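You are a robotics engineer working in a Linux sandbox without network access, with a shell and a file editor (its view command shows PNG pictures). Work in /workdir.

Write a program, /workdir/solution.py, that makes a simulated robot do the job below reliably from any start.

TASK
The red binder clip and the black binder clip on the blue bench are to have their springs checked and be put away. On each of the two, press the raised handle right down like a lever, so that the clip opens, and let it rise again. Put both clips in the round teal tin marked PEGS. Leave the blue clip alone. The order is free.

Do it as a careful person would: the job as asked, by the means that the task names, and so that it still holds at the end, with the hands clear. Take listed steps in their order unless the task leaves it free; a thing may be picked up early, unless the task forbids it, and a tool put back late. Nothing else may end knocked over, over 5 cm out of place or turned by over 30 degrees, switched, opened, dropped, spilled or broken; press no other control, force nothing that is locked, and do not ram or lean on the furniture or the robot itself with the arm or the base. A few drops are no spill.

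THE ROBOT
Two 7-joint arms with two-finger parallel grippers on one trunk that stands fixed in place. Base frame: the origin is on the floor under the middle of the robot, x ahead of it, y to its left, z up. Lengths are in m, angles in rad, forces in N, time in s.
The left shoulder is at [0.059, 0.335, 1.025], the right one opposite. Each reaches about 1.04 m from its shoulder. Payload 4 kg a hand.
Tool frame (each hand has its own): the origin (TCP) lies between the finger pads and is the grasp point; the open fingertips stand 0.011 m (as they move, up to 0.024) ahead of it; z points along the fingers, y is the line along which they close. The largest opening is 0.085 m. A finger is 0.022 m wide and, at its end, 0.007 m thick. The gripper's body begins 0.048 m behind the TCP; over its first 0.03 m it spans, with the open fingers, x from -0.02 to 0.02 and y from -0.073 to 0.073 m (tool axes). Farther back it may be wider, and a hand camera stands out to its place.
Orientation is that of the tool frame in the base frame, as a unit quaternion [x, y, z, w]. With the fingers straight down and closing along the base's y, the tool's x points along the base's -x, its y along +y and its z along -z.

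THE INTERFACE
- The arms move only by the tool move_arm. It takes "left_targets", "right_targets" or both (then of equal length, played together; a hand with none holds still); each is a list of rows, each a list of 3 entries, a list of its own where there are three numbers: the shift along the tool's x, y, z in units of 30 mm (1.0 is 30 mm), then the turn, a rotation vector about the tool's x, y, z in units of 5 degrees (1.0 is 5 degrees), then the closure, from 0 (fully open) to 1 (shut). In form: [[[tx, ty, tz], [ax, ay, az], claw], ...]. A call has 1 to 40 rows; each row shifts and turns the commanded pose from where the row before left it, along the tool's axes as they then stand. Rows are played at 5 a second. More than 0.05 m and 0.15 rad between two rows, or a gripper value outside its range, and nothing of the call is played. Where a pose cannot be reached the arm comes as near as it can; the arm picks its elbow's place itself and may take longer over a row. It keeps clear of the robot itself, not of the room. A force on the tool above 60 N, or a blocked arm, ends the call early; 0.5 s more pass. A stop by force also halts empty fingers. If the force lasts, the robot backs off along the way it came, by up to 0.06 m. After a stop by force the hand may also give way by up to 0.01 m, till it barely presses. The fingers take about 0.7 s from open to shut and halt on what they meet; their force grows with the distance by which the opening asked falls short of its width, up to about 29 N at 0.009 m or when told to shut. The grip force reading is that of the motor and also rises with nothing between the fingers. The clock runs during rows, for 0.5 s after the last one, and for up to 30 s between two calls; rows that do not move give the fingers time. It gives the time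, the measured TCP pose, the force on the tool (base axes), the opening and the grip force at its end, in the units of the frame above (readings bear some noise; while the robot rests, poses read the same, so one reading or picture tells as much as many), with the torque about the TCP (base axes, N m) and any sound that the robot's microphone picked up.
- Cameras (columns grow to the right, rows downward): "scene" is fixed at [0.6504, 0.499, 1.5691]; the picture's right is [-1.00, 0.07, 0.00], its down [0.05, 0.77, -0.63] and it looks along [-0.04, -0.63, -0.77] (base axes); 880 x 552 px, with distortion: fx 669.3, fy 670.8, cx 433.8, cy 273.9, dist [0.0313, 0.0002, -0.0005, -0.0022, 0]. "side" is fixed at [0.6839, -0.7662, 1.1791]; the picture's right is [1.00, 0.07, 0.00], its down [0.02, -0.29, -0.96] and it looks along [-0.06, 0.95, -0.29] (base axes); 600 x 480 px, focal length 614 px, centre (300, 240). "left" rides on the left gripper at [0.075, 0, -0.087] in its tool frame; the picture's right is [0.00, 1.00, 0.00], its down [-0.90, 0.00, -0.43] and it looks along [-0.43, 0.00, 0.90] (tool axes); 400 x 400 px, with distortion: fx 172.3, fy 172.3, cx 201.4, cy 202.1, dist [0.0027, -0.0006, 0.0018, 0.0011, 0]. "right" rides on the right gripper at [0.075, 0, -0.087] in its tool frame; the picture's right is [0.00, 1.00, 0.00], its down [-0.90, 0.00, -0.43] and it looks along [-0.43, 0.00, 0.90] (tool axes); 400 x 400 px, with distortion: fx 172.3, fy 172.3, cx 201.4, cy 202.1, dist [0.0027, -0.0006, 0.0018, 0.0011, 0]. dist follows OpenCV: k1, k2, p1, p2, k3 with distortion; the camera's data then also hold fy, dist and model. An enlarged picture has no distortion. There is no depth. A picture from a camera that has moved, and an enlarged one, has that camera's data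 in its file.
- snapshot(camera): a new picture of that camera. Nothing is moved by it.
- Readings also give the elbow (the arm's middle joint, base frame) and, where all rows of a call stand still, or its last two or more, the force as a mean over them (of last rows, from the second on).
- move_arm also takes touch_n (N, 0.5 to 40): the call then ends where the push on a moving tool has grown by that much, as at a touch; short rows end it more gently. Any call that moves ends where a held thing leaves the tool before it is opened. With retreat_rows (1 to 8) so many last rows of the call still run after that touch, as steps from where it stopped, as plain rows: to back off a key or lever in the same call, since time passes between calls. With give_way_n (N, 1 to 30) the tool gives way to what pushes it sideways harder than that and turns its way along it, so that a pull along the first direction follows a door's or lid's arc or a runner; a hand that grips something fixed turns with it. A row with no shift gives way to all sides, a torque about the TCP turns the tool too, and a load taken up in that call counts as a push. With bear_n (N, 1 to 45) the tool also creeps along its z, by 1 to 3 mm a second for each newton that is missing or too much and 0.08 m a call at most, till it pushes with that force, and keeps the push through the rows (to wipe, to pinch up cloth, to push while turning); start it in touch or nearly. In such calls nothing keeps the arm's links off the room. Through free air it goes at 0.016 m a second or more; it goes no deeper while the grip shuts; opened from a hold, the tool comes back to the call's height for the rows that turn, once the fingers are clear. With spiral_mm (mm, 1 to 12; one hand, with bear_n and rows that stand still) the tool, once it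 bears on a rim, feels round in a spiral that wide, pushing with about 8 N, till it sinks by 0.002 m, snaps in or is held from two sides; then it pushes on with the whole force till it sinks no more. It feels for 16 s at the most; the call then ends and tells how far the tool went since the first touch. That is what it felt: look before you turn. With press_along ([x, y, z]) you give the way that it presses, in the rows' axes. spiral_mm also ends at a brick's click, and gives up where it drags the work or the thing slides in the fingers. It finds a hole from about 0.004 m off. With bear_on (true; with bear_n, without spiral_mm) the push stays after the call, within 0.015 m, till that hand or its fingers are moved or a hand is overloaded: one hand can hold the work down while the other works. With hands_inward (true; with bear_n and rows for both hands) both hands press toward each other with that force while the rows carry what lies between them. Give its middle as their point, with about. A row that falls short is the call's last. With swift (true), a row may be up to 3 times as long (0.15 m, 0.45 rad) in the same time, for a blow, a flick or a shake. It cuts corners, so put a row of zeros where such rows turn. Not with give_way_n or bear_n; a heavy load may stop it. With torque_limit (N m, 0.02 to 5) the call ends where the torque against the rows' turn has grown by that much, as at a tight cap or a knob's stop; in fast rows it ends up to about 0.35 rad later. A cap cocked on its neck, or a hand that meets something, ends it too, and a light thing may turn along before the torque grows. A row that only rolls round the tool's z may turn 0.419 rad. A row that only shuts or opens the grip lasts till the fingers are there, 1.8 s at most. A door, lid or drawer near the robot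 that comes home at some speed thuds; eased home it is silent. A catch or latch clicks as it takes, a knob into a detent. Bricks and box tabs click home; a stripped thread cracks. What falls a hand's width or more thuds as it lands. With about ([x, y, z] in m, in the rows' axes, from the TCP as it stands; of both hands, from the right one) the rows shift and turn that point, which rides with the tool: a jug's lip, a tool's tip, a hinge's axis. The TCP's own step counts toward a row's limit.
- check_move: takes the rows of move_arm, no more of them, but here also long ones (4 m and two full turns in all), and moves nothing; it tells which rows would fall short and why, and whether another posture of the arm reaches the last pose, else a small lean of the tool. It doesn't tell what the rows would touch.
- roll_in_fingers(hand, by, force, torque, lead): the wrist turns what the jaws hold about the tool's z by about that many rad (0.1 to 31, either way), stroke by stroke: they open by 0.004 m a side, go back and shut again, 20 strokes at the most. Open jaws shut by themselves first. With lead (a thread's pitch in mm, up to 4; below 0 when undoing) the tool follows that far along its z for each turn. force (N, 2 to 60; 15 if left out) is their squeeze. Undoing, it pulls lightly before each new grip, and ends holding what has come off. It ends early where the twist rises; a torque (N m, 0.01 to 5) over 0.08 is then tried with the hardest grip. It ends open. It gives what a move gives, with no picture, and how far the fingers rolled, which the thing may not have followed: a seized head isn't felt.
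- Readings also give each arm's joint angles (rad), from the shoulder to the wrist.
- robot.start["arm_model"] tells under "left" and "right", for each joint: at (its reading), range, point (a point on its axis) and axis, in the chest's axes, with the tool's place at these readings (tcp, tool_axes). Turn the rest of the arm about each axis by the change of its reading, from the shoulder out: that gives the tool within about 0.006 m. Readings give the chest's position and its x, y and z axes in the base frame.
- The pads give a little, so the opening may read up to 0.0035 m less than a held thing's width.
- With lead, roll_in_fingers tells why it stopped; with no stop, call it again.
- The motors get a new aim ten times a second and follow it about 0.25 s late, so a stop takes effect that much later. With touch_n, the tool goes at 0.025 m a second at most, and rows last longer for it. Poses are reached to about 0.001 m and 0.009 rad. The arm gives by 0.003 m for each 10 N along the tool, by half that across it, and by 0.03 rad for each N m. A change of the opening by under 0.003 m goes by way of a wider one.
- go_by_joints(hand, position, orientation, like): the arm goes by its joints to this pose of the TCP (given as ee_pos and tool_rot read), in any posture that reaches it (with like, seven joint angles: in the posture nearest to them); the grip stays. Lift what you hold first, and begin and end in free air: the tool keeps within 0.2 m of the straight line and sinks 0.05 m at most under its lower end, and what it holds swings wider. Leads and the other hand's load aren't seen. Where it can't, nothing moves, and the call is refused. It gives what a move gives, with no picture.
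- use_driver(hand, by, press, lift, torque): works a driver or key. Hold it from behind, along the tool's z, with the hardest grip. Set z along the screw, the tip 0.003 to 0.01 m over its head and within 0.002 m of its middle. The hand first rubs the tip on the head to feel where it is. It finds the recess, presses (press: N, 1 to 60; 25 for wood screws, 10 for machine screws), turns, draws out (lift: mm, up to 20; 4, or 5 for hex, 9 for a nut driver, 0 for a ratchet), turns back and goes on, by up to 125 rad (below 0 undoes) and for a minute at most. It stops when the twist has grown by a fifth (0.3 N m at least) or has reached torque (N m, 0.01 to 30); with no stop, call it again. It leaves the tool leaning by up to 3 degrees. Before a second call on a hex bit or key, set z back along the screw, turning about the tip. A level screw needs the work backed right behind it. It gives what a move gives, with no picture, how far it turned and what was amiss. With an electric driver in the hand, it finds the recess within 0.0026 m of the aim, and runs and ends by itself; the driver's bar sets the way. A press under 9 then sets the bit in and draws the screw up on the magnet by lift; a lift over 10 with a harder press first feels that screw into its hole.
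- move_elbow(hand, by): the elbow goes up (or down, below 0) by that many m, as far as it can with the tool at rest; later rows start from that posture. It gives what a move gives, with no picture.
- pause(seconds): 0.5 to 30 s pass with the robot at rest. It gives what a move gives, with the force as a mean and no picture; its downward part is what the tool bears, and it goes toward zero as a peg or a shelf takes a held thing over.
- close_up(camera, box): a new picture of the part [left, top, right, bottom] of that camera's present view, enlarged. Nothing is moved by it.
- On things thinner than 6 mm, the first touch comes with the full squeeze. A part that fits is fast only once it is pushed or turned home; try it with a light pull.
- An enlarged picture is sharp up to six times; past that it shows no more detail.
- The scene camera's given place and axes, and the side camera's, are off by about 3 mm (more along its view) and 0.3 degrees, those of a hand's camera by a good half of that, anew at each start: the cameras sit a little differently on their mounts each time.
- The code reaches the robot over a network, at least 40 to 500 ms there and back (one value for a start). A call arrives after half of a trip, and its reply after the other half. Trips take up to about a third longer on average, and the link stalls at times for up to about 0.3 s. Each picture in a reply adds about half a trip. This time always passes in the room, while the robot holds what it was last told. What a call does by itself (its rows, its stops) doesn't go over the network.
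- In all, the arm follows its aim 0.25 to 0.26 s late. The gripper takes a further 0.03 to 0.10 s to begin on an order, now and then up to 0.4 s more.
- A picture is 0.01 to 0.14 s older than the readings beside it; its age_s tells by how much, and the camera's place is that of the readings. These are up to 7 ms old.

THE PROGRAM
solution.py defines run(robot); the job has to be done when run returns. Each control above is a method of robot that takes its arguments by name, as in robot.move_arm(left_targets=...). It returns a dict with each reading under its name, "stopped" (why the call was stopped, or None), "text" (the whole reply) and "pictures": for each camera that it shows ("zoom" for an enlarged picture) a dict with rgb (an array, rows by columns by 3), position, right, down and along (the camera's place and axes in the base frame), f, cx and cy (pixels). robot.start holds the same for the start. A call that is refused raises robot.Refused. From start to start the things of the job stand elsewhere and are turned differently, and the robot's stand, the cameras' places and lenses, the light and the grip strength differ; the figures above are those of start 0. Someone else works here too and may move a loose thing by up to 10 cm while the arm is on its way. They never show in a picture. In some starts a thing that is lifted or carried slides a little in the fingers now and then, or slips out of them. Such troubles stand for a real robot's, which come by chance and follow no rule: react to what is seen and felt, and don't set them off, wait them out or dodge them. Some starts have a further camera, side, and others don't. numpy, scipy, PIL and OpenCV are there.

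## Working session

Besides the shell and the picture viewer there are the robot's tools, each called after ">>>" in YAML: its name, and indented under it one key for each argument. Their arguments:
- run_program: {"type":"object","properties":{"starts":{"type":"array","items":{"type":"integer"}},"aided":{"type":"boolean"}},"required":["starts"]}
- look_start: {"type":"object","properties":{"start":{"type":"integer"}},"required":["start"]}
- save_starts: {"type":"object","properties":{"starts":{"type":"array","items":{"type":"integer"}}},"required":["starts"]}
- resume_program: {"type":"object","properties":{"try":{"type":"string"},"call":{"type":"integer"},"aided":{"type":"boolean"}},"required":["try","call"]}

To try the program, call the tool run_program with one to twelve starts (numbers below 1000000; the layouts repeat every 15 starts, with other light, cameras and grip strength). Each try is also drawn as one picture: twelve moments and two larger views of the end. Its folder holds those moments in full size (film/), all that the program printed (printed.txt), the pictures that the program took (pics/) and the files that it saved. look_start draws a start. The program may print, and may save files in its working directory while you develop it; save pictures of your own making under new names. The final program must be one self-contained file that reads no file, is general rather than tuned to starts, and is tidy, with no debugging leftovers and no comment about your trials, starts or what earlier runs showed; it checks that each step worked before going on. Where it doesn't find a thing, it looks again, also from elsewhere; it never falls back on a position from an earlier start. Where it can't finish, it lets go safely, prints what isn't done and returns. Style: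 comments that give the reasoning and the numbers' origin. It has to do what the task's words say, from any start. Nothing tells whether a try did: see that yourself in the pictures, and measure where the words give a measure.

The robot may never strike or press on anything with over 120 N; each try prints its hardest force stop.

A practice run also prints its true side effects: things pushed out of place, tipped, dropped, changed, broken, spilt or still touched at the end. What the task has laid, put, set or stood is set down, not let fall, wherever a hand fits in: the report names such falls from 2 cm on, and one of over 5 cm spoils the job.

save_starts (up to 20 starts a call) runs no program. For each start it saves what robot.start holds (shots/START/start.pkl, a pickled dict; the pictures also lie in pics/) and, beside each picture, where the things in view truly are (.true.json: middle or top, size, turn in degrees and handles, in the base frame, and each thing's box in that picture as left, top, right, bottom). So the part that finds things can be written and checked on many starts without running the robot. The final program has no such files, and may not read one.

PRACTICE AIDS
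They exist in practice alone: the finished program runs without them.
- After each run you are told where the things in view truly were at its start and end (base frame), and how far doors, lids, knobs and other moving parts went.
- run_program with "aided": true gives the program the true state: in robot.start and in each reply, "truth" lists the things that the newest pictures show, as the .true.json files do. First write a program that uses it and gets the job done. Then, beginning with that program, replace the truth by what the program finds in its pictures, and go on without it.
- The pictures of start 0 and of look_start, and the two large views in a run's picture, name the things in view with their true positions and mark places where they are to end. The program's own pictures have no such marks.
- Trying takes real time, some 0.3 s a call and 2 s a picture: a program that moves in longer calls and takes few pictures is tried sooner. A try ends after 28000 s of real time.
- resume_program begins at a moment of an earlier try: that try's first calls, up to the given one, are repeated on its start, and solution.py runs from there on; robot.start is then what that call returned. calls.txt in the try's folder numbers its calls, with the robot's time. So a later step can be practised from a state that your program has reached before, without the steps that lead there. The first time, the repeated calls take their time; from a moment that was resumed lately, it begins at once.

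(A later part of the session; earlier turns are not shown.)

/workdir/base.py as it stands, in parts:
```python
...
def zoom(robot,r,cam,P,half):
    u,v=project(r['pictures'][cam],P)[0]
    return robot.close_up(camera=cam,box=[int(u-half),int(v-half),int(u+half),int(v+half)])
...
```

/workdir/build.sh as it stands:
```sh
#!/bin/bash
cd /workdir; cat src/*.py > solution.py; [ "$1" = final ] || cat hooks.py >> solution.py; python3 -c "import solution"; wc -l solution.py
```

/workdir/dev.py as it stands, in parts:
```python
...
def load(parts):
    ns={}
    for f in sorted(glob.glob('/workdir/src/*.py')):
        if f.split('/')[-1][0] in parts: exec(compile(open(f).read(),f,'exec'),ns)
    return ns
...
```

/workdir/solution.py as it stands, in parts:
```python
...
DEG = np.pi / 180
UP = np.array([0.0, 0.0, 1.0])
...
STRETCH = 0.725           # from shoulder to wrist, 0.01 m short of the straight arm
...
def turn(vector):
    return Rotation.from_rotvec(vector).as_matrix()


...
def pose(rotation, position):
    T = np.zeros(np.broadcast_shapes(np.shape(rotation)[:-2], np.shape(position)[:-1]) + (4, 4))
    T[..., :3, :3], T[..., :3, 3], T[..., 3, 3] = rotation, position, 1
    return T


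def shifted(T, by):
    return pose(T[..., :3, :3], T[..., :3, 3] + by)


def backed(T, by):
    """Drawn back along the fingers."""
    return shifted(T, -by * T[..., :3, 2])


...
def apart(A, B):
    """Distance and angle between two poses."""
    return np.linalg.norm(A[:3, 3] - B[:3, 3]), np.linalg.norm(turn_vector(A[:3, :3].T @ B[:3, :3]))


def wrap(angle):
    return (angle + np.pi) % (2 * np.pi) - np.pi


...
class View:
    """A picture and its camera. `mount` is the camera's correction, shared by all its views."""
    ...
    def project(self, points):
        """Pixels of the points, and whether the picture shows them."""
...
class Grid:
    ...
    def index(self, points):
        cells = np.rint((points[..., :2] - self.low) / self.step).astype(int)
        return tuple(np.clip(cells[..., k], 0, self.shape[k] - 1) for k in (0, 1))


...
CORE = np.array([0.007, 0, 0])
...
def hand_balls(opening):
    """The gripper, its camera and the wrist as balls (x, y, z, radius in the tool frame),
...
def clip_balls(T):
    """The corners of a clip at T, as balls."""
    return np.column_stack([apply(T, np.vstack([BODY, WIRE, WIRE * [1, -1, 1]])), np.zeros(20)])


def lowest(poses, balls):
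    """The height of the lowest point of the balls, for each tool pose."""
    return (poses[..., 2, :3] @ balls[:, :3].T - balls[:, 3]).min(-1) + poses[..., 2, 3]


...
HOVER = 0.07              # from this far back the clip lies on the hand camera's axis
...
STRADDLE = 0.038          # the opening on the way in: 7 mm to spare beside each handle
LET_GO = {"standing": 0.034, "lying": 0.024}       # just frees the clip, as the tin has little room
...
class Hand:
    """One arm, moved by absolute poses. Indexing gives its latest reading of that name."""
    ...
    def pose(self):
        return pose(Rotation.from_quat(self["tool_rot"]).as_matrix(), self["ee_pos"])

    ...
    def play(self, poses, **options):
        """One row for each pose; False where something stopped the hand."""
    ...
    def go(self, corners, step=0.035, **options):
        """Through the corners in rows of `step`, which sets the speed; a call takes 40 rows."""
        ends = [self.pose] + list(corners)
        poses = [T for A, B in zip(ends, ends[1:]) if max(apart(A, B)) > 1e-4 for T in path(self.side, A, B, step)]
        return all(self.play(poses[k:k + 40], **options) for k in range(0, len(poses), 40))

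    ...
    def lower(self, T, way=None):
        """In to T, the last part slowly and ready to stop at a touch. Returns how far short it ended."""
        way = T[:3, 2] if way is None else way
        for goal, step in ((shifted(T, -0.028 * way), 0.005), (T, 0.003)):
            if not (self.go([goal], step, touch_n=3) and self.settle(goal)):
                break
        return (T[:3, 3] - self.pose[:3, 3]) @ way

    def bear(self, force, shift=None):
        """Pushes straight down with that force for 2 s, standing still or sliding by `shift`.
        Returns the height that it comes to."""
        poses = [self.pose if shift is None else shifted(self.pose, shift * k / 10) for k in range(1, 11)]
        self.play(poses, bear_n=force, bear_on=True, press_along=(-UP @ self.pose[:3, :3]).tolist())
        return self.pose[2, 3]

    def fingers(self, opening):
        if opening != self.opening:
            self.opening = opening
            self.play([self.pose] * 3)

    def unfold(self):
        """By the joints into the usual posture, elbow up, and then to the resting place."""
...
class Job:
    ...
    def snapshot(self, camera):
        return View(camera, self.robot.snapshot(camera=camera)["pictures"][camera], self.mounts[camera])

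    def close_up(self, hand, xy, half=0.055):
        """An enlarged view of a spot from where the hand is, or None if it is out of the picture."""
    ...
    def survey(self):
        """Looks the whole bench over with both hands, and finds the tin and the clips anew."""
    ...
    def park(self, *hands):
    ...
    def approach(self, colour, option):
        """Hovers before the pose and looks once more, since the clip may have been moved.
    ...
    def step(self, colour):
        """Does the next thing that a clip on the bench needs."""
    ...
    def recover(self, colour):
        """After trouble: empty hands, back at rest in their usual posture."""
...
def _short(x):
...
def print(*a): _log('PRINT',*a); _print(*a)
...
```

View /workdir/pics/z132.png

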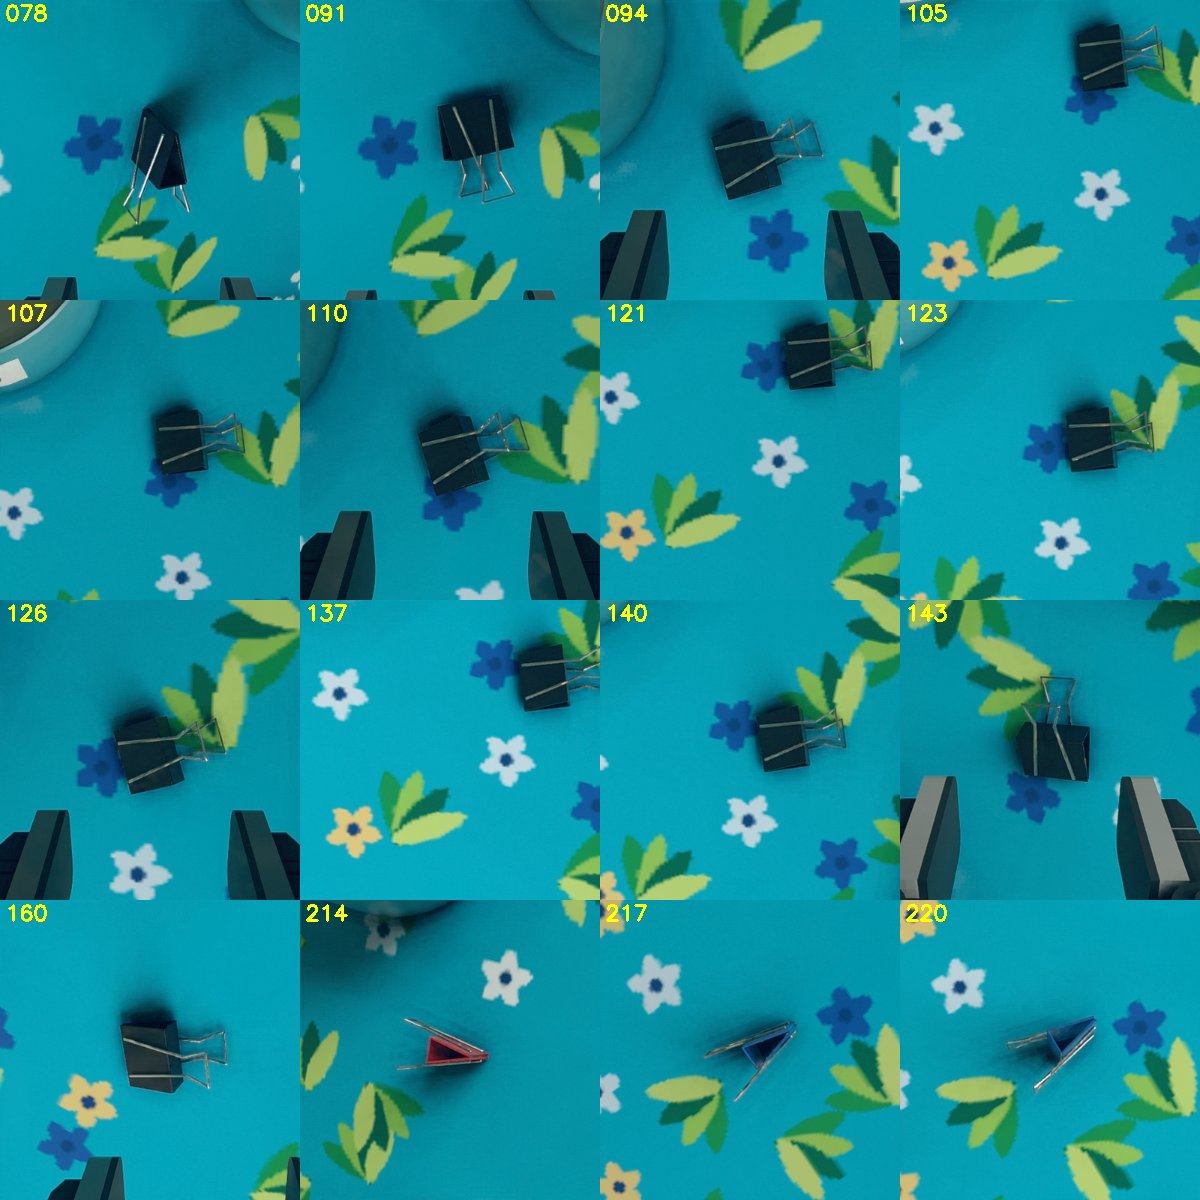

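```bash
cd /workdir && sed -n 130,142p runs/031_start132/calls.txt; cp solution.py sol_031.py; cat src/*.py > solution.py; cat >> solution.py <<'EOF'


def run(robot):
    import json
    h=Hand(robot,'right'); h.opening=0.0
    def show(tag):
        r=robot.snapshot(camera='scene'); r2=robot.close_up(camera='right',box=[150,150,250,290])
        t=[x for x in (r.get('truth') or [])+(r2.get('truth') or []) if 'clip' in x['name'] and abs(x['centre'][1]+0.16)<0.05 and x['centre'][0]<0.8]
        seen={}
        for x in t: seen[x['name']]=x
        print(tag,np.round(h.pose[:3,3],4),'F',h['wrist_force'],h.reading.get('heard'),[(x['centre'],x.get('yaw'),x.get('tilt'),x.get('now')) for x in seen.values()])
        return seen
    print(show('start'))
    for f in (5,8,11,14,17,20,23,26,5):
        h.bear(f); show(f)
EOF
```

```text
130 266.8 s move_arm
131 266.9 s snapshot
132 271.2 s move_arm
133 271.4 s close_up
134 273.8 s move_arm
135 276.1 s move_arm
136 277.0 s move_arm
137 279.7 s move_arm
138 280.6 s move_arm
139 283.3 s move_arm
140 286.0 s move_arm
141 288.7 s move_arm
142 290.6 s move_arm
```

>>> resume_program:
  try: "031_start132"
  call: 138
  aided: true

```text
start 132: the program crashed; ended at 283 s after 0 calls; force stops 0; side effects: none; picture: runs/032_start132/film.png
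truly, at the start (base frame, m): red binder clip handle middle [0.897, 0.071, 0.772], turned to -0.0 degrees (shut 0.0, open 32.0); black binder clip handle middle [0.904, -0.155, 0.772], turned to -0.0 degrees (shut 0.0, open 32.0); binder clip middle [0.898, 0.061, 0.772], turned -174.0 degrees; peg tin middle [0.951, -0.045, 0.786], turned -84.0 degrees; binder clip middle [0.894, -0.158, 0.772], turned 103.0 degrees; blue binder clip handle middle [0.694, -0.051, 0.772], turned to -0.0 degrees (shut 0.0, open 32.0)
truly, at the end (base frame, m): red binder clip handle middle [0.897, 0.071, 0.772], turned to -0.0 degrees (shut 0.0, open 32.0); black binder clip handle middle [0.8, -0.168, 0.774], turned to -0.0 degrees (shut 0.0, open 32.0); binder clip middle [0.898, 0.061, 0.772], turned -174.0 degrees; peg tin middle [0.951, -0.045, 0.786], turned -84.0 degrees; binder clip middle [0.8, -0.171, 0.764], turned 97.0 degrees; binder clip middle [0.704, -0.051, 0.772], turned -90.0 degrees; blue binder clip handle middle [0.694, -0.051, 0.772], turned to -0.0 degrees (shut 0.0, open 32.0); lining roll middle [0.685, 0.487, 0.895], turned 50.0 degrees; floral fabric piece middle [0.811, -0.474, 0.773]; lining roll middle [0.662, 0.553, 0.915], turned -20.0 degrees; black fabric weight middle [0.712, 0.29, 0.766], turned -85.0 degrees; pin tin lid middle [0.826, 0.319, 0.867], turned to -0.0 degrees (shut 0.0, open 120.0); ribbon roll middle [0.762, 0.228, 0.774], turned -90.0 degrees; nozzle cap middle [0.865, 0.25, 0.898], turned -112.0 degrees; stiffener bottle middle [0.89, 0.192, 0.844], turned -115.0 degrees; pin tin middle [0.83, 0.318, 0.814], turned -105.0 degrees
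truly, parts that move: red binder clip handle turns from 0 (shut) to 32 (open) degrees: -0 at the start, -0 to -0 on the way, -0 at the end; black binder clip handle turns from 0 (shut) to 32 (open) degrees: -0 at the start, -0 to -0 on the way, -0 at the end; blue binder clip handle turns from 0 (shut) to 32 (open) degrees: -0 at the start, -0 to -0 on the way, -0 at the end; pin tin lid turns from 0 (shut) to 120 (open) degrees: -0 at the start, -0 to -0 on the way, -0 at the end
Traceback (most recent call last):
  File "solution.py", line 1452, in run
    h=Hand(robot,'right'); h.opening=0.0
  File "solution.py", line 985, in __init__
    self.picture = robot.start["pictures"][side]
                   ~~~~~~~~~~~~~~~~~~~~~~~^^^^^^
KeyError: 'right'
```

```bash
cd /workdir && cat > exp8.py <<'EOF'


# ---- development: lay on the other face, then press in steps
def release(held,rest):
    s=1 if FLIP else -1
    T = pose(turn([0, 12 * DEG, 0]) @ turn([s*40 * DEG, 0, 0]), [-CORE[0], s*0.003, 0]) @ np.linalg.inv(held)
    return shifted(T, (0.0025 - lowest(T, np.vstack([hand_balls(LET_GO[rest]), clip_balls(held)]))) * UP)
_po=press_options
def press_options(room,colour,clip,stretch=STRETCH):
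    return _po(room,colour,clip,stretch) if abs(np.sin(clip.yaw))<0.55 else []
def _do(s):
    global FLIP
    for hand in s.hands.values(): hand.unfold()
    s.survey()
    side=View('side',s.robot.start['pictures']['side'],np.zeros(6))
    for colour,FLIP in (('black',True),('red',False)):
        s.step(colour)
        for k in range(5):
            try: hand,T=s.approach(colour,_po(s.room,colour,s.room.clips[colour])[0]); break
            except Replan: pass
        c=s.room.clips[colour]; print(colour,_short(c),_short(T))
        R=turn(-c.yaw*UP)
        def show(tag):
            m=side.project(np.append(c.xy,0.772))[0]; box=np.rint(np.concatenate([m-[36,30],m+[36,20]])).astype(int)
            r=s.robot.close_up(camera='side',box=box.tolist())
            t=[x for x in r.get('truth') or [] if 'clip' in x['name'] and np.linalg.norm(c.xy-x['centre'][:2])<0.04]
            if tag=='start': print(t)
            print(tag,np.round(1000*R@(hand.pose[:3,3]-T[:3,3]),1),'F',np.round(R@hand['wrist_force'],0),hand.reading.get('heard') or '',[(np.round(1000*R@(np.array(x['centre'])-np.append(c.xy,0.76))).tolist(),x.get('yaw'),x.get('tilt'),x.get('now')) for x in t])
        hand.fingers(0.0); hand.lower(shifted(T, 0.005 * UP), -UP); show('start')
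        for f in (5,11,15,19,23,26,5):
            hand.bear(f); show(f)
        hand.go([shifted(hand.pose, 0.015 * UP)], 0.003); hand.go([backed(T, HOVER)], 0.015); hand.fingers(STRADDLE)
    s.park(*s.hands.values())
Job.do=_do
EOF
./build.sh; cat exp8.py >> solution.py
```

```text
1502 solution.py
```

>>> run_program:
  starts: [0]
  aided: true

```text
start 0: the program ran to its end; ended at 263 s after 140 calls; force stops 0; side effects: none; picture: runs/033_start0/film.png
truly, at the start (base frame, m): red binder clip handle middle [0.739, 0.174, 0.772], turned to -0.0 degrees (shut 0.0, open 32.0); black binder clip handle middle [0.651, -0.09, 0.772], turned to -0.0 degrees (shut 0.0, open 32.0); binder clip middle [0.734, 0.165, 0.772], turned 149.0 degrees; peg tin middle [0.841, -0.037, 0.786], turned 158.0 degrees; binder clip middle [0.657, -0.098, 0.772], turned -141.0 degrees; blue binder clip handle middle [0.594, -0.001, 0.772], turned to -0.0 degrees (shut 0.0, open 32.0); black fabric weight middle [0.612, 0.34, 0.766], turned -85.0 degrees; ribbon roll middle [0.662, 0.278, 0.774], turned -90.0 degrees; binder clip middle [0.604, 0.0, 0.772], turned -90.0 degrees; lid middle [0.79, 0.242, 0.923], turned -115.0 degrees; nozzle cap middle [0.765, 0.3, 0.898], turned -112.0 degrees; glue nozzle middle [0.765, 0.3, 0.886], turned -112.0 degrees; pin tin lid middle [0.726, 0.369, 0.867], turned to -0.0 degrees (shut 0.0, open 120.0); lining roll middle [0.585, 0.537, 0.895], turned 50.0 degrees; stiffener bottle middle [0.79, 0.242, 0.844], turned -115.0 degrees; pin tin middle [0.73, 0.368, 0.814], turned -105.0 degrees
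truly, at the end (base frame, m): red binder clip handle middle [0.702, 0.118, 0.774], turned to -0.0 degrees (shut 0.0, open 32.0); black binder clip handle middle [0.666, -0.097, 0.762], turned to -0.0 degrees (shut 0.0, open 32.0); binder clip middle [0.7, 0.117, 0.764], turned 31.0 degrees; peg tin middle [0.841, -0.037, 0.786], turned 158.0 degrees; binder clip middle [0.664, -0.098, 0.772], turned -153.0 degrees; lining roll middle [0.585, 0.537, 0.895], turned 50.0 degrees; pin tin lid middle [0.726, 0.369, 0.867], turned to -0.0 degrees (shut 0.0, open 120.0); black fabric weight middle [0.612, 0.34, 0.766], turned -85.0 degrees; nozzle cap middle [0.765, 0.3, 0.898], turned -112.0 degrees; ribbon roll middle [0.662, 0.278, 0.774], turned -90.0 degrees; glue nozzle middle [0.765, 0.3, 0.886], turned -112.0 degrees; lid middle [0.79, 0.242, 0.923], turned -115.0 degrees; pin tin middle [0.73, 0.368, 0.814], turned -105.0 degrees; lining roll middle [0.562, 0.603, 0.915], turned -20.0 degrees; spare glue bottle middle [0.765, 0.3, 0.818], turned -112.0 degrees; floral fabric piece middle [0.711, -0.423, 0.773]
truly, parts that move: red binder clip handle turns from 0 (shut) to 32 (open) degrees: -0 at the start, -0 to 32 on the way, -0 at the end; black binder clip handle turns from 0 (shut) to 32 (open) degrees: -0 at the start, -0 to 32 on the way, -0 at the end; blue binder clip handle turns from 0 (shut) to 32 (open) degrees: -0 at the start, -0 to -0 on the way, -0 at the end; pin tin lid turns from 0 (shut) to 120 (open) degrees: -0 at the start, -0 to -0 on the way, -0 at the end
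ves': 'turns', 'axis': [0.45, -0.89, 0.0], 'pivot': [0.667, -0.097, 0.763], 'now': -0.0, 'shut_open': [0.0, 32.0]}, {'name': 'binder clip', 'centre': [0.665, -0.098, 0.772], 'size': [0.041, 0.019, 0.025], 'yaw': -153.0, 'tilt': 90, 'foot_top_z': [0.758, 0.787]}]
start [-0.3  1.2  5.5] F [1. 0. 0.]  [([-8.0, 1.0, 2.0], None, None, -0.0), ([-6.0, 1.0, 12.0], -153.0, 90, None)]
5 [-1.   1.3  0.3] F [1. 0. 5.]  [([-8.0, 1.0, 3.0], None, None, -0.0), ([-6.0, 1.0, 13.0], -153.0, 90, None)]
11 [-2.2  1.1 -1. ] F [ 1. -0. 11.]  [([-8.0, 1.0, 3.0], None, None, 3.2), ([-7.0, 2.0, 13.0], -153.0, 90, None)]
15 [-3.5  1.  -2.5] F [-0.  0. 14.]  [([-8.0, 1.0, 2.0], None, None, 8.5), ([-8.0, 1.0, 13.0], -153.0, 90, None)]
19 [-6.   1.  -5.4] F [-3.  1. 19.]  [([-8.0, 1.0, 2.0], None, None, 17.9), ([-9.0, 2.0, 13.0], -153.0, 90, None)]
23 [-8.4  0.9 -9. ] F [-6. -0. 22.]  [([-8.0, 1.0, 2.0], None, None, 28.2), ([-11.0, 1.0, 12.0], -153.0, 90, None)]
26 [ -8.9   0.7 -10.3] F [-8.  0. 24.] thud [([-8.0, 1.0, 2.0], None, None, 32.0), ([-11.0, 1.0, 12.0], -153.0, 90, None)]
5 [-1.7  0.9  0.2] F [1. 1. 5.]  [([-8.0, 1.0, 4.0], None, None, -0.0), ([-6.0, 1.0, 14.0], -153.0, 90, None)]
red lying(0.7033,0.1198,31) [0.6847 0.1084 0.8086 tw-59 ln3,2]
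[{'name': 'red binder clip handle', 'centre': [0.701, 0.117, 0.774], 'moves': 'turns', 'axis': [0.51, -0.86, 0.0], 'pivot': [0.7, 0.117, 0.774], 'now': -0.0, 'shut_open': [0.0, 32.0]}, {'name': 'binder clip', 'centre': [0.699, 0.116, 0.764], 'size': [0.041, 0.019, 0.025], 'yaw': 31.0, 'tilt': 90, 'foot_top_z': [0.75, 0.779]}]
start [0.1 0.3 5.1] F [ 0. -0.  1.]  [([-3.0, -1.0, 14.0], None, None, -0.0), ([-6.0, -1.0, 4.0], 31.0, 90, None)]
5 [ 0.1 -0.7  0.1] F [-1.  1.  5.]  [([-3.0, -1.0, 14.0], None, None, -0.0), ([-6.0, -1.0, 4.0], 31.0, 89, None)]
11 [ 0.  -0.8 -0.2] F [-2.  2. 11.]  [([-3.0, -1.0, 14.0], None, None, -0.0), ([-6.0, -1.0, 4.0], 31.0, 89, None)]
15 [-0.4 -1.2 -2.4] F [-3.  2. 15.]  [([-3.0, -2.0, 14.0], None, None, 7.4), ([-5.0, -1.0, 4.0], 31.0, 90, None)]
19 [-0.7 -2.3 -6.5] F [-4.  2. 18.]  [([-1.0, -4.0, 14.0], None, None, 21.1), ([-4.0, -3.0, 4.0], 31.0, 90, None)]
23 [ -0.9  -2.9 -10.1] F [-6.  5. 23.] thud [([-0.0, -4.0, 14.0], None, None, 32.0), ([-3.0, -4.0, 4.0], 31.0, 90, None)]
26 [ -0.6  -3.1 -10.2] F [-5.  4. 25.]  [([-0.0, -4.0, 14.0], None, None, 32.0), ([-3.0, -4.0, 4.0], 31.0, 90, None)]
5 [ 0.3 -2.5  0.3] F [-0. -2.  5.]  [([-1.0, -4.0, 16.0], None, None, -0.0), ([-4.0, -3.0, 6.0], 31.0, 91, None)]
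```

```bash
cd /workdir && python3 - <<'EOF'
import glob,cv2,numpy as np,json
z=[f for f in sorted(glob.glob('/workdir/runs/033_start0/pics/*zoom.png')) if json.load(open(f[:-3]+'json'))['position'][1]<-0.7]
print(len(z)); ims=[]
for k in (0,1,3,4,6,7,8,9,11,12,14,15):
    im=cv2.resize(cv2.imread(z[k]),(432,300)); im=(255*(im/255)**0.6).astype(np.uint8); cv2.putText(im,str(k),(5,20),0,0.7,(0,255,255),2); ims.append(im)
cv2.imwrite('/workdir/pics/z33.png',np.vstack([np.hstack(ims[k:k+3]) for k in range(0,12,3)]))
EOF
```

```text
16
```

View /workdir/pics/z33.png

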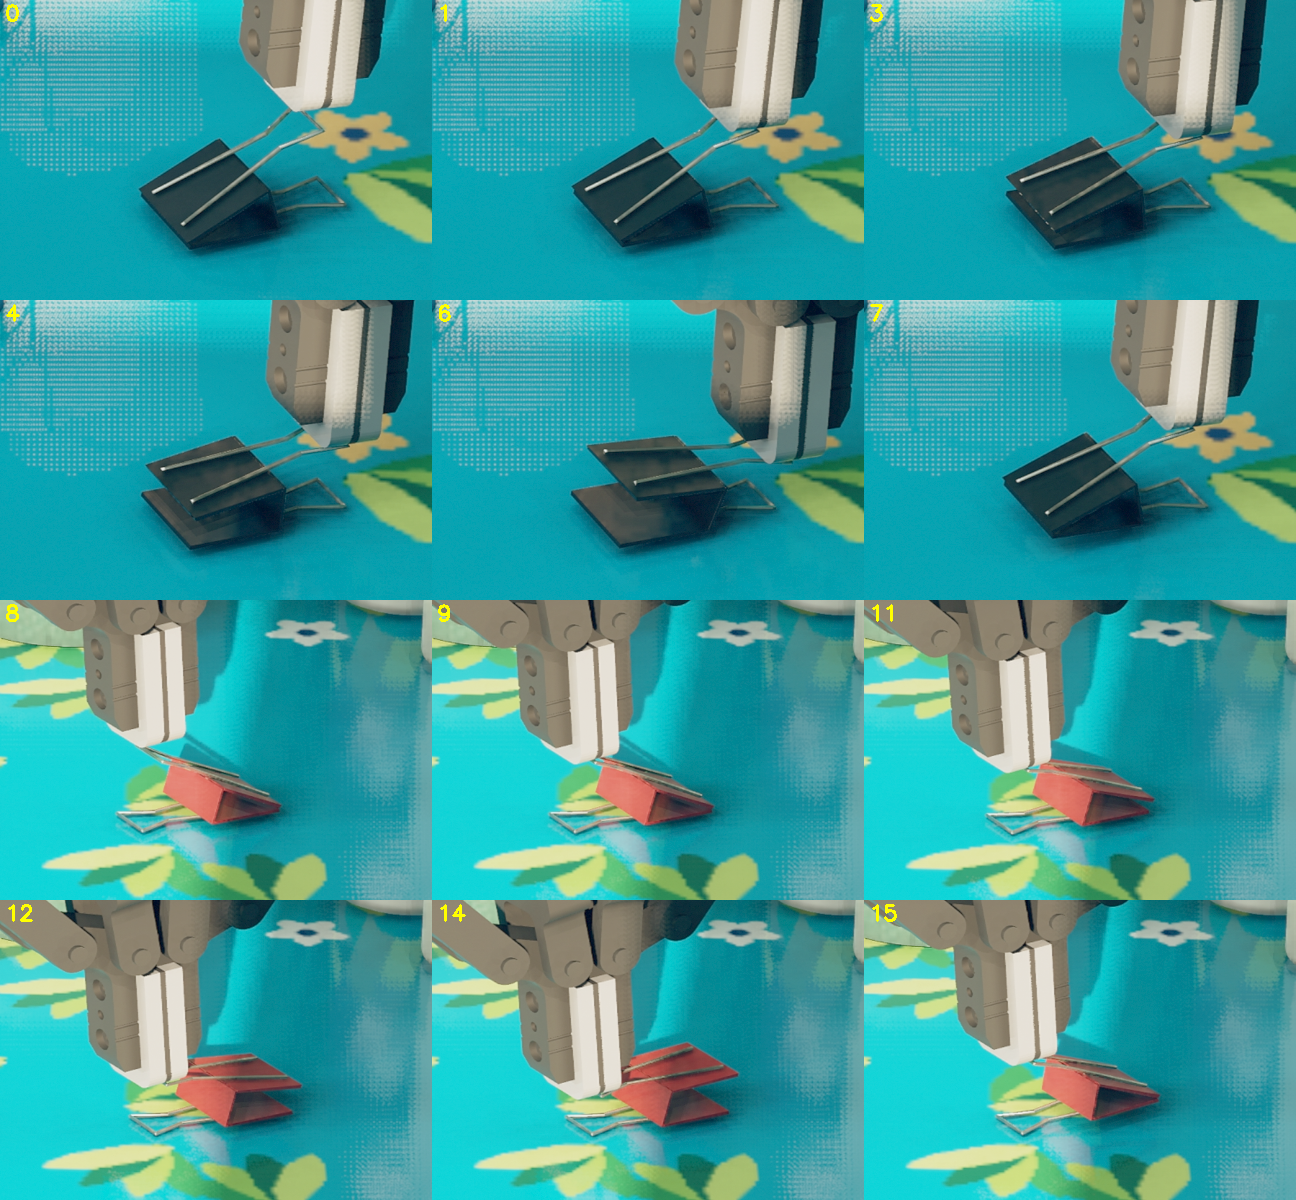

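```bash
cd /workdir && cat > exp9.py <<'EOF'


# ---- development: series of presses on either face
def release(held,rest):
    s=1 if FLIP else -1
    T = pose(turn([0, 12 * DEG, 0]) @ turn([s*40 * DEG, 0, 0]), [-CORE[0], s*0.003, 0]) @ np.linalg.inv(held)
    return shifted(T, (0.0025 - lowest(T, np.vstack([hand_balls(LET_GO[rest]), clip_balls(held)]))) * UP)
_rng=np.random.default_rng()
_pl=plan_laying
_po=press_options
def press_options(room,colour,clip,stretch=STRETCH):
    return _po(room,colour,clip,stretch) if abs(wrap(clip.yaw-WANT))<0.6 else []
def _res(*a):
    with open('res.txt','a') as f: f.write(' '.join(map(str,a))+'\n')
def _do(s):
    global FLIP,WANT
    for hand in s.hands.values(): hand.unfold()
    s.survey()
    for colour,FLIP,methods in SERIES:
        WANT=_rng.uniform(-np.pi,np.pi)
        try:
            s.step(colour)
            for n,name in enumerate(methods):
                for k in range(5):
                    try: hand,T=s.approach(colour,_po(s.room,colour,s.room.clips[colour])[0]); break
                    except Replan: pass
                c=s.room.clips[colour]; R=turn(-c.yaw*UP)
                if c.rest!='lying': _res('stands'); break
                def true():
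                    r=s.robot.snapshot(camera='scene')['truth']+s.robot.close_up(camera=hand.side,box=[150,130,250,230])['truth']
                    t=[x for x in r if x['name']==colour+' binder clip handle']
                    return np.round(1000*R@(np.array(t[0]['pivot'])-np.append(c.xy,0.76))).astype(int) if t else None
                off=np.array([_rng.uniform(-3,3),_rng.uniform(-3,3),0])/1000; T0=T; T=shifted(T,R.T@off); p0=true()
                hand.fingers(0.0); hand.lower(shifted(T, 0.005 * UP), -UP); top=hand.bear(5); o=[]
                x0=1000*R@(hand.pose[:3,3]-T0[:3,3])
                for f in METHODS[name]:
                    f,back=f if isinstance(f,tuple) else (f,0)
                    z=hand.bear(f,R.T@[-back/1000,0,0] if back else None); o.append('%d:%.1f,%.0f,F%.0f%s'%(f,1000*(top-z),(1000*R@(hand.pose[:3,3]-T0[:3,3])-x0)[0],(R@hand['wrist_force'])[0],'T' if hand.reading.get('heard') else ''))
                    if top-z>0.015: break
                    if hand.reading.get('heard') and top-z>0.0095: break
                for f in DOWN.get(name,(5,)): z2=hand.bear(f)
                hand.go([shifted(hand.pose, 0.015 * UP)], 0.003); hand.go([backed(T, HOVER)], 0.015); hand.fingers(STRADDLE)
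                _res(colour[0],hand.side[0],'yaw%.0f'%(c.yaw/DEG),name,'at',np.round(x0[:2],1),'pivot',p0,true(),*o,'SHOT' if top-z2>0.005 else '')
        except Retry as e:
            _res(colour,e); s.recover(colour); s.troubles=0
    s.park(*s.hands.values())
Job.do=_do
METHODS={'direct':(26,29),'ramp':(14,18,22,26,29)}
DOWN={}
SERIES=[('black',True,['ramp']*5+['direct']*6),('red',True,['ramp']*5+['direct']*6)]
EOF
./build.sh; cat exp9.py >> solution.py
```

```text
1502 solution.py
```

>>> run_program:
  starts: [132,118,121]
  aided: true

```text
start 132: the program crashed; ended at 463 s after 250 calls; force stops 0; side effects: none; picture: runs/034_start132/film.png
truly, at the start (base frame, m): red binder clip handle middle [0.897, 0.071, 0.772], turned to -0.0 degrees (shut 0.0, open 32.0); black binder clip handle middle [0.904, -0.155, 0.772], turned to -0.0 degrees (shut 0.0, open 32.0); binder clip middle [0.898, 0.061, 0.772], turned -174.0 degrees; peg tin middle [0.951, -0.045, 0.786], turned -84.0 degrees; binder clip middle [0.894, -0.158, 0.772], turned 103.0 degrees; blue binder clip handle middle [0.694, -0.051, 0.772], turned to -0.0 degrees (shut 0.0, open 32.0)
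truly, at the end (base frame, m): red binder clip handle middle [0.897, 0.071, 0.772], turned to -0.0 degrees (shut 0.0, open 32.0); black binder clip handle middle [0.776, 0.001, 0.774], turned to -0.0 degrees (shut 0.0, open 32.0); binder clip middle [0.898, 0.061, 0.772], turned -174.0 degrees; peg tin middle [0.951, -0.045, 0.786], turned -84.0 degrees; binder clip middle [0.778, -0.001, 0.764], turned 146.0 degrees; binder clip middle [0.704, -0.051, 0.772], turned -90.0 degrees; blue binder clip handle middle [0.694, -0.051, 0.772], turned to -0.0 degrees (shut 0.0, open 32.0); stiffener bottle middle [0.89, 0.192, 0.844], turned -115.0 degrees; lid middle [0.89, 0.192, 0.923], turned -115.0 degrees; ribbon roll middle [0.762, 0.228, 0.774], turned -90.0 degrees; glue nozzle middle [0.865, 0.25, 0.886], turned -112.0 degrees; nozzle cap middle [0.865, 0.25, 0.898], turned -112.0 degrees; spare glue bottle middle [0.865, 0.25, 0.818], turned -112.0 degrees; black fabric weight middle [0.712, 0.29, 0.766], turned -85.0 degrees; pin tin lid middle [0.826, 0.319, 0.867], turned to -0.0 degrees (shut 0.0, open 120.0); pin tin middle [0.83, 0.318, 0.814], turned -105.0 degrees
truly, parts that move: red binder clip handle turns from 0 (shut) to 32 (open) degrees: -0 at the start, -0 to -0 on the way, -0 at the end; black binder clip handle turns from 0 (shut) to 32 (open) degrees: -0 at the start, -0 to 32 on the way, -0 at the end; blue binder clip handle turns from 0 (shut) to 32 (open) degrees: -0 at the start, -0 to -0 on the way, -0 at the end; pin tin lid turns from 0 (shut) to 120 (open) degrees: -0 at the start, -0 to -0 on the way, -0 at the end
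Traceback (most recent call last):
  File "solution.py", line 1501, in run
    try: _run(_Robot(robot))
         ~~~~^^^^^^^^^^^^^^^
  File "solution.py", line 1447, in run
    Job(robot).do()
    ~~~~~~~~~~~~~^^
  File "solution.py", line 1527, in _do
    try: hand,T=s.approach(colour,_po(s.room,colour,s.room.clips[colour])[0]); break
                                  ~~~~~~~~~~~~~~~~~~~~~~~~~~~~~~~~~~~~~~~^^^
IndexError: list index out of range

start 118: the program ran to its end; ended at 638 s after 377 calls; force stops 0; side effects: none; picture: runs/034_start118/film.png
truly, at the start (base frame, m): red binder clip handle middle [0.689, -0.027, 0.772], turned to -0.0 degrees (shut 0.0, open 32.0); black binder clip handle middle [0.694, -0.192, 0.772], turned to -0.0 degrees (shut 0.0, open 32.0); binder clip middle [0.681, -0.021, 0.772], turned 54.0 degrees; peg tin middle [0.85, -0.138, 0.786], turned 96.0 degrees; binder clip middle [0.704, -0.195, 0.772], turned -112.0 degrees; lid middle [0.79, 0.192, 0.923], turned -115.0 degrees; blue binder clip handle middle [0.594, -0.051, 0.772], turned to -0.0 degrees (shut 0.0, open 32.0); nozzle cap middle [0.765, 0.25, 0.898], turned -112.0 degrees; binder clip middle [0.604, -0.051, 0.772], turned -90.0 degrees; ribbon roll middle [0.662, 0.228, 0.774], turned -90.0 degrees; black fabric weight middle [0.612, 0.29, 0.766], turned -85.0 degrees; glue nozzle middle [0.765, 0.25, 0.886], turned -112.0 degrees; pin tin lid middle [0.726, 0.319, 0.867], turned to -0.0 degrees (shut 0.0, open 120.0); floral fabric piece middle [0.711, -0.474, 0.773]; lining roll middle [0.585, 0.487, 0.895], turned 50.0 degrees; stiffener bottle middle [0.79, 0.192, 0.844], turned -115.0 degrees
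truly, at the end (base frame, m): red binder clip handle middle [0.729, 0.11, 0.773], turned to -0.0 degrees (shut 0.0, open 32.0); black binder clip handle middle [0.749, -0.207, 0.762], turned to -0.0 degrees (shut 0.0, open 32.0); binder clip middle [0.739, 0.108, 0.772], turned -104.0 degrees; peg tin middle [0.85, -0.138, 0.786], turned 96.0 degrees; binder clip middle [0.751, -0.208, 0.772], turned -35.0 degrees; lining roll middle [0.585, 0.487, 0.895], turned 50.0 degrees; pin tin lid middle [0.726, 0.319, 0.867], turned to -0.0 degrees (shut 0.0, open 120.0); lining roll middle [0.562, 0.553, 0.915], turned -20.0 degrees; black fabric weight middle [0.612, 0.29, 0.766], turned -85.0 degrees; nozzle cap middle [0.765, 0.25, 0.898], turned -112.0 degrees; glue nozzle middle [0.765, 0.25, 0.886], turned -112.0 degrees; ribbon roll middle [0.662, 0.228, 0.774], turned -90.0 degrees; pin tin middle [0.73, 0.318, 0.814], turned -105.0 degrees; lid middle [0.79, 0.192, 0.923], turned -115.0 degrees; spare glue bottle middle [0.765, 0.25, 0.818], turned -112.0 degrees; stiffener bottle middle [0.79, 0.192, 0.844], turned -115.0 degrees
truly, parts that move: red binder clip handle turns from 0 (shut) to 32 (open) degrees: -0 at the start, -0 to 32 on the way, -0 at the end; black binder clip handle turns from 0 (shut) to 32 (open) degrees: -0 at the start, -0 to 32 on the way, -0 at the end; blue binder clip handle turns from 0 (shut) to 32 (open) degrees: -0 at the start, -0 to -0 on the way, -0 at the end; pin tin lid turns from 0 (shut) to 120 (open) degrees: -0 at the start, -0 to -0 on the way, -0 at the end

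start 121: the program ran to its end; ended at 564 s after 306 calls; force stops 0; side effects: none; picture: runs/034_start121/film.png
truly, at the start (base frame, m): red binder clip handle middle [0.653, 0.127, 0.772], turned to -0.0 degrees (shut 0.0, open 32.0); black binder clip handle middle [0.67, -0.202, 0.772], turned to -0.0 degrees (shut 0.0, open 32.0); binder clip middle [0.643, 0.124, 0.772], turned 100.0 degrees; peg tin middle [0.914, 0.055, 0.786], turned -164.0 degrees; binder clip middle [0.662, -0.195, 0.772], turned 42.0 degrees; lining roll middle [0.562, 0.553, 0.915], turned -20.0 degrees; lining roll middle [0.585, 0.487, 0.895], turned 50.0 degrees; blue binder clip handle middle [0.594, -0.051, 0.772], turned to -0.0 degrees (shut 0.0, open 32.0); binder clip middle [0.604, -0.051, 0.772], turned -90.0 degrees; white work board middle [0.726, 0.522, 0.762], turned -87.0 degrees; floral fabric piece middle [0.711, -0.474, 0.773]
truly, at the end (base frame, m): red binder clip handle middle [0.653, 0.123, 0.774], turned to -0.0 degrees (shut 0.0, open 32.0); black binder clip handle middle [0.641, -0.052, 0.762], turned to -0.0 degrees (shut 0.0, open 32.0); binder clip middle [0.655, 0.124, 0.764], turned -146.0 degrees; peg tin middle [0.914, 0.055, 0.786], turned -164.0 degrees; binder clip middle [0.643, -0.053, 0.772], turned -26.0 degrees; lining roll middle [0.585, 0.487, 0.895], turned 50.0 degrees; pin tin lid middle [0.726, 0.319, 0.867], turned to -0.0 degrees (shut 0.0, open 120.0); lining roll middle [0.561, 0.551, 0.915], turned -20.0 degrees; black fabric weight middle [0.612, 0.29, 0.766], turned -85.0 degrees; nozzle cap middle [0.765, 0.25, 0.898], turned -112.0 degrees; glue nozzle middle [0.765, 0.25, 0.886], turned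 -112.0 degrees; ribbon roll middle [0.662, 0.228, 0.774], turned -90.0 degrees; pin tin middle [0.73, 0.318, 0.814], turned -105.0 degrees; lid middle [0.79, 0.192, 0.923], turned -115.0 degrees; spare glue bottle middle [0.765, 0.25, 0.818], turned -112.0 degrees; blue binder clip handle middle [0.594, -0.051, 0.772], turned to -0.0 degrees (shut 0.0, open 32.0)
truly, parts that move: red binder clip handle turns from 0 (shut) to 32 (open) degrees: -0 at the start, -0 to 32 on the way, -0 at the end; black binder clip handle turns from 0 (shut) to 32 (open) degrees: -0 at the start, -0 to 32 on the way, -0 at the end; blue binder clip handle turns from 0 (shut) to 32 (open) degrees: -0 at the start, -0 to -0 on the way, -0 at the end; pin tin lid turns from 0 (shut) to 120 (open) degrees: -0 at the start, -0 to -0 on the way, -0 at the end
```

```bash
cd /workdir; tail -n 30 runs/034_*/res.txt
```

```text
==> runs/034_start118/res.txt <==
b r yaw-34 ramp at [2.4 1.9] pivot [-10   1   3] [2 1 3] 14:0.4,-0,F-3 18:0.7,0,F-3 22:2.4,0,F-4 26:9.1,-1,F-6 29:10.0,-1,F-7T 
b r yaw-34 ramp at [-2.3 -0.6] pivot [-11   1   3] [-1  1  3] 14:0.3,0,F-2 18:0.3,0,F-4 22:4.5,-1,F-6 26:10.6,-2,F-7T 
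b r yaw-34 ramp at [-1.   2.3] pivot [-10   2   3] [0 1 3] 14:0.3,0,F-3 18:0.7,0,F-4 22:4.5,-1,F-5 26:10.6,-2,F-8T 
b r yaw-34 ramp at [ 1.1 -1. ] pivot [-10   2   3] [0 1 3] 14:0.6,0,F-3 18:1.0,0,F-4 22:1.8,-0,F-5 26:10.2,-1,F-9T 
b r yaw-34 ramp at [3.4 1.7] pivot [-11   2   3] [-16  -1   3] 14:2.0,1,F0 18:2.6,2,F-0 22:3.5,4,F-1 26:3.7,4,F-1 29:3.8,4,F-1 
b r yaw-35 direct at [0.1 1.6] pivot [-9  1  3] [0 0 3] 26:9.8,-1,F-6T 
b r yaw-35 direct at [-0.1  1.7] pivot [-10   1   3] [3 1 3] 26:9.5,-0,F-7 29:10.2,-0,F-7T 
b r yaw-35 direct at [3.5 1.5] pivot [-11   2   3] [-16  -1   3] 26:3.7,3,F-2 29:3.8,4,F-2 
b r yaw-36 direct at [-2.   1.4] pivot [-10   1   3] [3 1 3] 26:10.5,-1,F-6T 
b r yaw-36 direct at [-2.2  1.6] pivot [-11   1   3] [1 0 3] 26:10.5,-2,F-7T 
b r yaw-35 direct at [-1.8  2.7] pivot [-10   1   3] [4 1 3] 26:10.6,-1,F-5T 
r l yaw29 ramp at [1.3 0.3] pivot [-7  0  3] [2 0 3] 14:0.1,0,F-1 18:0.6,-0,F-3 22:5.9,-2,F-6 26:10.7,-2,F-7T 
r l yaw29 ramp at [-1.5 -2.7] pivot [-8  0  3] [1 0 3] 14:0.3,0,F-1 18:0.9,-0,F-4 22:6.4,-2,F-5 26:11.0,-3,F-8T 
r l yaw29 ramp at [2.8 2. ] pivot [-8  0  3] [0 0 3] 14:0.4,0,F-3 18:0.8,0,F-3 22:4.7,-2,F-5 26:10.4,-3,F-8T 
r l yaw29 ramp at [-1.9 -1.1] pivot [-7  0  3] [74 93 12] 14:0.3,0,F-2 18:1.0,0,F-4 22:6.2,-2,F-5 26:24.7,-1,F-6T SHOT
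red The red clip is not where it was.

==> runs/034_start121/res.txt <==
b l yaw-93 ramp at [-1.7 -1. ] pivot [-9  1  3] [ 70 -41   3] 14:0.3,-0,F-1 18:1.4,-1,F-2 22:6.9,-3,F-7 26:11.3,-5,F-7T SHOT
black The black clip is not where it was.
r l yaw30 ramp at [ 2.5 -3. ] pivot [-8 -1  3] [1 0 3] 14:0.5,0,F-2 18:0.6,0,F-3 22:3.3,-2,F-5 26:10.2,-2,F-7T 
r l yaw30 ramp at [-1.7 -2.7] pivot [-8 -1  3] [13 -9 14] 14:0.4,0,F-3 18:0.2,0,F-2 22:2.9,-2,F-6 26:24.6,-1,F-6T SHOT
r l yaw-146 ramp at [ 0.7 -1.6] pivot [-3  2 14] [-3  2 14] 14:3.0,-2,F1 18:6.8,-3,F0 22:10.2,-4,F0T 
r l yaw-146 ramp at [2.2 1.2] pivot [-5  1 14] [-5  1 14] 14:3.1,-2,F0 18:6.4,-3,F-0 22:9.0,-4,F0 26:9.8,-4,F1T 
r l yaw-147 ramp at [-1.6 -0.6] pivot [-6  1 14] [-5  1 14] 14:3.3,-2,F1 18:7.3,-3,F0 22:10.3,-4,F-1T 
r l yaw-147 direct at [1.7 1.1] pivot [-5  2 14] [-5  2 14] 26:10.0,-3,F1T 
r l yaw-147 direct at [-1.   3.4] pivot [-5  1 14] [-5  1 14] 26:10.1,-4,F1T 
r l yaw-147 direct at [1.  2.4] pivot [-5  0 14] [-5  0 14] 26:10.0,-4,F2T 
r l yaw-147 direct at [-2.8  1.1] pivot [-6  0 14] [-5  0 14] 26:10.7,-5,F-0T 
r l yaw-147 direct at [-1.7 -0.2] pivot [-5  1 14] [-5  2 14] 26:10.5,-4,F1T 
r l yaw-147 direct at [1.  1.9] pivot [-5  1 14] [-6  2 14] 26:9.9,-3,F2T 

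==> runs/034_start132/res.txt <==
b l yaw-37 ramp at [0.2 0.1] pivot [-8  2  3] [4 1 3] 14:0.4,0,F-5 18:0.5,1,F-6 22:0.6,1,F-7 26:0.5,2,F-8 29:10.4,1,F-8T 
b l yaw-38 ramp at [-0.4 -0.6] pivot [-9  2  3] [3 1 3] 14:0.4,0,F-1 18:0.7,1,F-5 22:0.7,1,F-6 26:0.5,1,F-7 29:10.6,2,F-8T 
b l yaw-38 ramp at [0.2 3.5] pivot [-9  1  3] [7 1 3] 14:0.4,0,F-4 18:0.5,1,F-6 22:0.9,2,F-6 26:1.2,1,F-8 29:10.9,2,F-8T 
b l yaw-38 ramp at [ 1.9 -0.1] pivot [-8  1  3] [5 2 3] 14:0.4,0,F-4 18:0.6,1,F-4 22:0.7,1,F-6 26:0.7,1,F-8 29:10.6,2,F-7T 
b l yaw-38 ramp at [-1.3 -0.1] pivot [-8  2  3] [5 1 3] 14:0.4,0,F-4 18:0.5,1,F-5 22:0.6,1,F-6 26:10.7,2,F-7T 
b l yaw-37 direct at [ 0.9 -2.1] pivot [-9  2  3] [6 2 3] 26:1.0,2,F-9 29:10.8,2,F-10T 
b l yaw-38 direct at [ 3.4 -1.8] pivot [-9  1  3] [-6  1  3] 26:1.5,2,F-7 29:1.8,2,F-9 
b l yaw-37 direct at [0.5 0.8] pivot [-9  1  3] [13  0  3] 26:6.4,2,F-5 29:11.1,4,F-7T 
b l yaw-38 direct at [-2.8  2. ] pivot [-9  2  3] [-17   3  14] 26:11.2,3,F-6T SHOT
```

```bash
cd /workdir && python3 - <<'EOF'
s=open('exp9.py').read()
s=s.replace("""                    f,back=f if isinstance(f,tuple) else (f,0)
                    z=hand.bear(f,R.T@[-back/1000,0,0] if back else None); o""","""                    z=push(hand,name,f,R); o""")
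s=s.replace("for f in DOWN.get(name,(5,)): z2=hand.bear(f)","""for f in DOWN.get(name,(5,)):
                    z2=push(hand,name,f,R); o.append('up%d:%.1f,%.0f'%(f,1000*(top-z2),(1000*R@(hand.pose[:3,3]-T0[:3,3])-x0)[0]))
                o.append('turn%.1f'%(apart(hand.pose,T)[1]/DEG))""")
s=s.replace("except Retry as e:","except (Retry,IndexError) as e:").replace("WANT=_rng.uniform(-np.pi,np.pi)","WANT=_rng.uniform(*YAWS)")
s=s[:s.index("METHODS={")]+'''
def push(hand,name,f,R):
    if name.startswith('give'):
        hand.play([hand.pose]*10,bear_n=f,bear_on=True,give_way_n=1,press_along=(-UP @ hand.pose[:3, :3]).tolist()); return hand.pose[2,3]
    if name.startswith('own'):
        F=(R@hand['wrist_force'])[0]
        return hand.bear(f,R.T@[np.clip(0.0005*F,-0.002,0.002),0,0])
    return hand.bear(f)
METHODS={'direct':(26,29),'ramp':(14,18,22,26,29),'give':(14,20,26,29),'give1':(26,29),'own':(12,14,16,18,20,22,24,26,29)}
DOWN={'own':(18,12,5)}
YAWS=(-0.6,0.6)
SERIES=[('black',True,['give','own','give','own','give1']),('red',False,['give','own','give1','direct'])]
'''
open('exp9.py','w').write(s)
EOF
./build.sh; cat exp9.py >> solution.py
```

```text
1502 solution.py
```

>>> run_program:
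  starts: [118]
  aided: true

```text
start 118: the program ran to its end; ended at 454 s after 252 calls; force stops 1, the hardest at 60 N; side effects: none; picture: runs/035_start118/film.png
truly, at the start (base frame, m): red binder clip handle middle [0.689, -0.027, 0.772], turned to -0.0 degrees (shut 0.0, open 32.0); black binder clip handle middle [0.694, -0.192, 0.772], turned to -0.0 degrees (shut 0.0, open 32.0); binder clip middle [0.681, -0.021, 0.772], turned 54.0 degrees; peg tin middle [0.85, -0.138, 0.786], turned 96.0 degrees; binder clip middle [0.704, -0.195, 0.772], turned -112.0 degrees; lid middle [0.79, 0.192, 0.923], turned -115.0 degrees; blue binder clip handle middle [0.594, -0.051, 0.772], turned to -0.0 degrees (shut 0.0, open 32.0); nozzle cap middle [0.765, 0.25, 0.898], turned -112.0 degrees; binder clip middle [0.604, -0.051, 0.772], turned -90.0 degrees; ribbon roll middle [0.662, 0.228, 0.774], turned -90.0 degrees; black fabric weight middle [0.612, 0.29, 0.766], turned -85.0 degrees; glue nozzle middle [0.765, 0.25, 0.886], turned -112.0 degrees; pin tin lid middle [0.726, 0.319, 0.867], turned to -0.0 degrees (shut 0.0, open 120.0); floral fabric piece middle [0.711, -0.474, 0.773]; lining roll middle [0.585, 0.487, 0.895], turned 50.0 degrees; stiffener bottle middle [0.79, 0.192, 0.844], turned -115.0 degrees
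truly, at the end (base frame, m): red binder clip handle middle [0.703, -0.01, 0.774], turned to -0.0 degrees (shut 0.0, open 32.0); black binder clip handle middle [0.693, -0.174, 0.774], turned to -0.0 degrees (shut 0.0, open 32.0); binder clip middle [0.7, -0.01, 0.764], turned 0.0 degrees; peg tin middle [0.85, -0.138, 0.786], turned 96.0 degrees; binder clip middle [0.693, -0.177, 0.764], turned 94.0 degrees; lining roll middle [0.585, 0.487, 0.895], turned 50.0 degrees; pin tin lid middle [0.726, 0.319, 0.867], turned to -0.0 degrees (shut 0.0, open 120.0); lining roll middle [0.562, 0.553, 0.915], turned -20.0 degrees; black fabric weight middle [0.612, 0.29, 0.766], turned -85.0 degrees; nozzle cap middle [0.765, 0.25, 0.898], turned -112.0 degrees; glue nozzle middle [0.765, 0.25, 0.886], turned -112.0 degrees; ribbon roll middle [0.662, 0.228, 0.774], turned -90.0 degrees; pin tin middle [0.73, 0.318, 0.814], turned -105.0 degrees; lid middle [0.79, 0.192, 0.923], turned -115.0 degrees; spare glue bottle middle [0.765, 0.25, 0.818], turned -112.0 degrees; stiffener bottle middle [0.79, 0.192, 0.844], turned -115.0 degrees
truly, parts that move: red binder clip handle turns from 0 (shut) to 32 (open) degrees: -0 at the start, -0 to 32 on the way, -0 at the end; black binder clip handle turns from 0 (shut) to 32 (open) degrees: -0 at the start, -0 to 32 on the way, -0 at the end; blue binder clip handle turns from 0 (shut) to 32 (open) degrees: -0 at the start, -0 to -0 on the way, -0 at the end; pin tin lid turns from 0 (shut) to 120 (open) degrees: -0 at the start, -0 to -0 on the way, -0 at the end
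```

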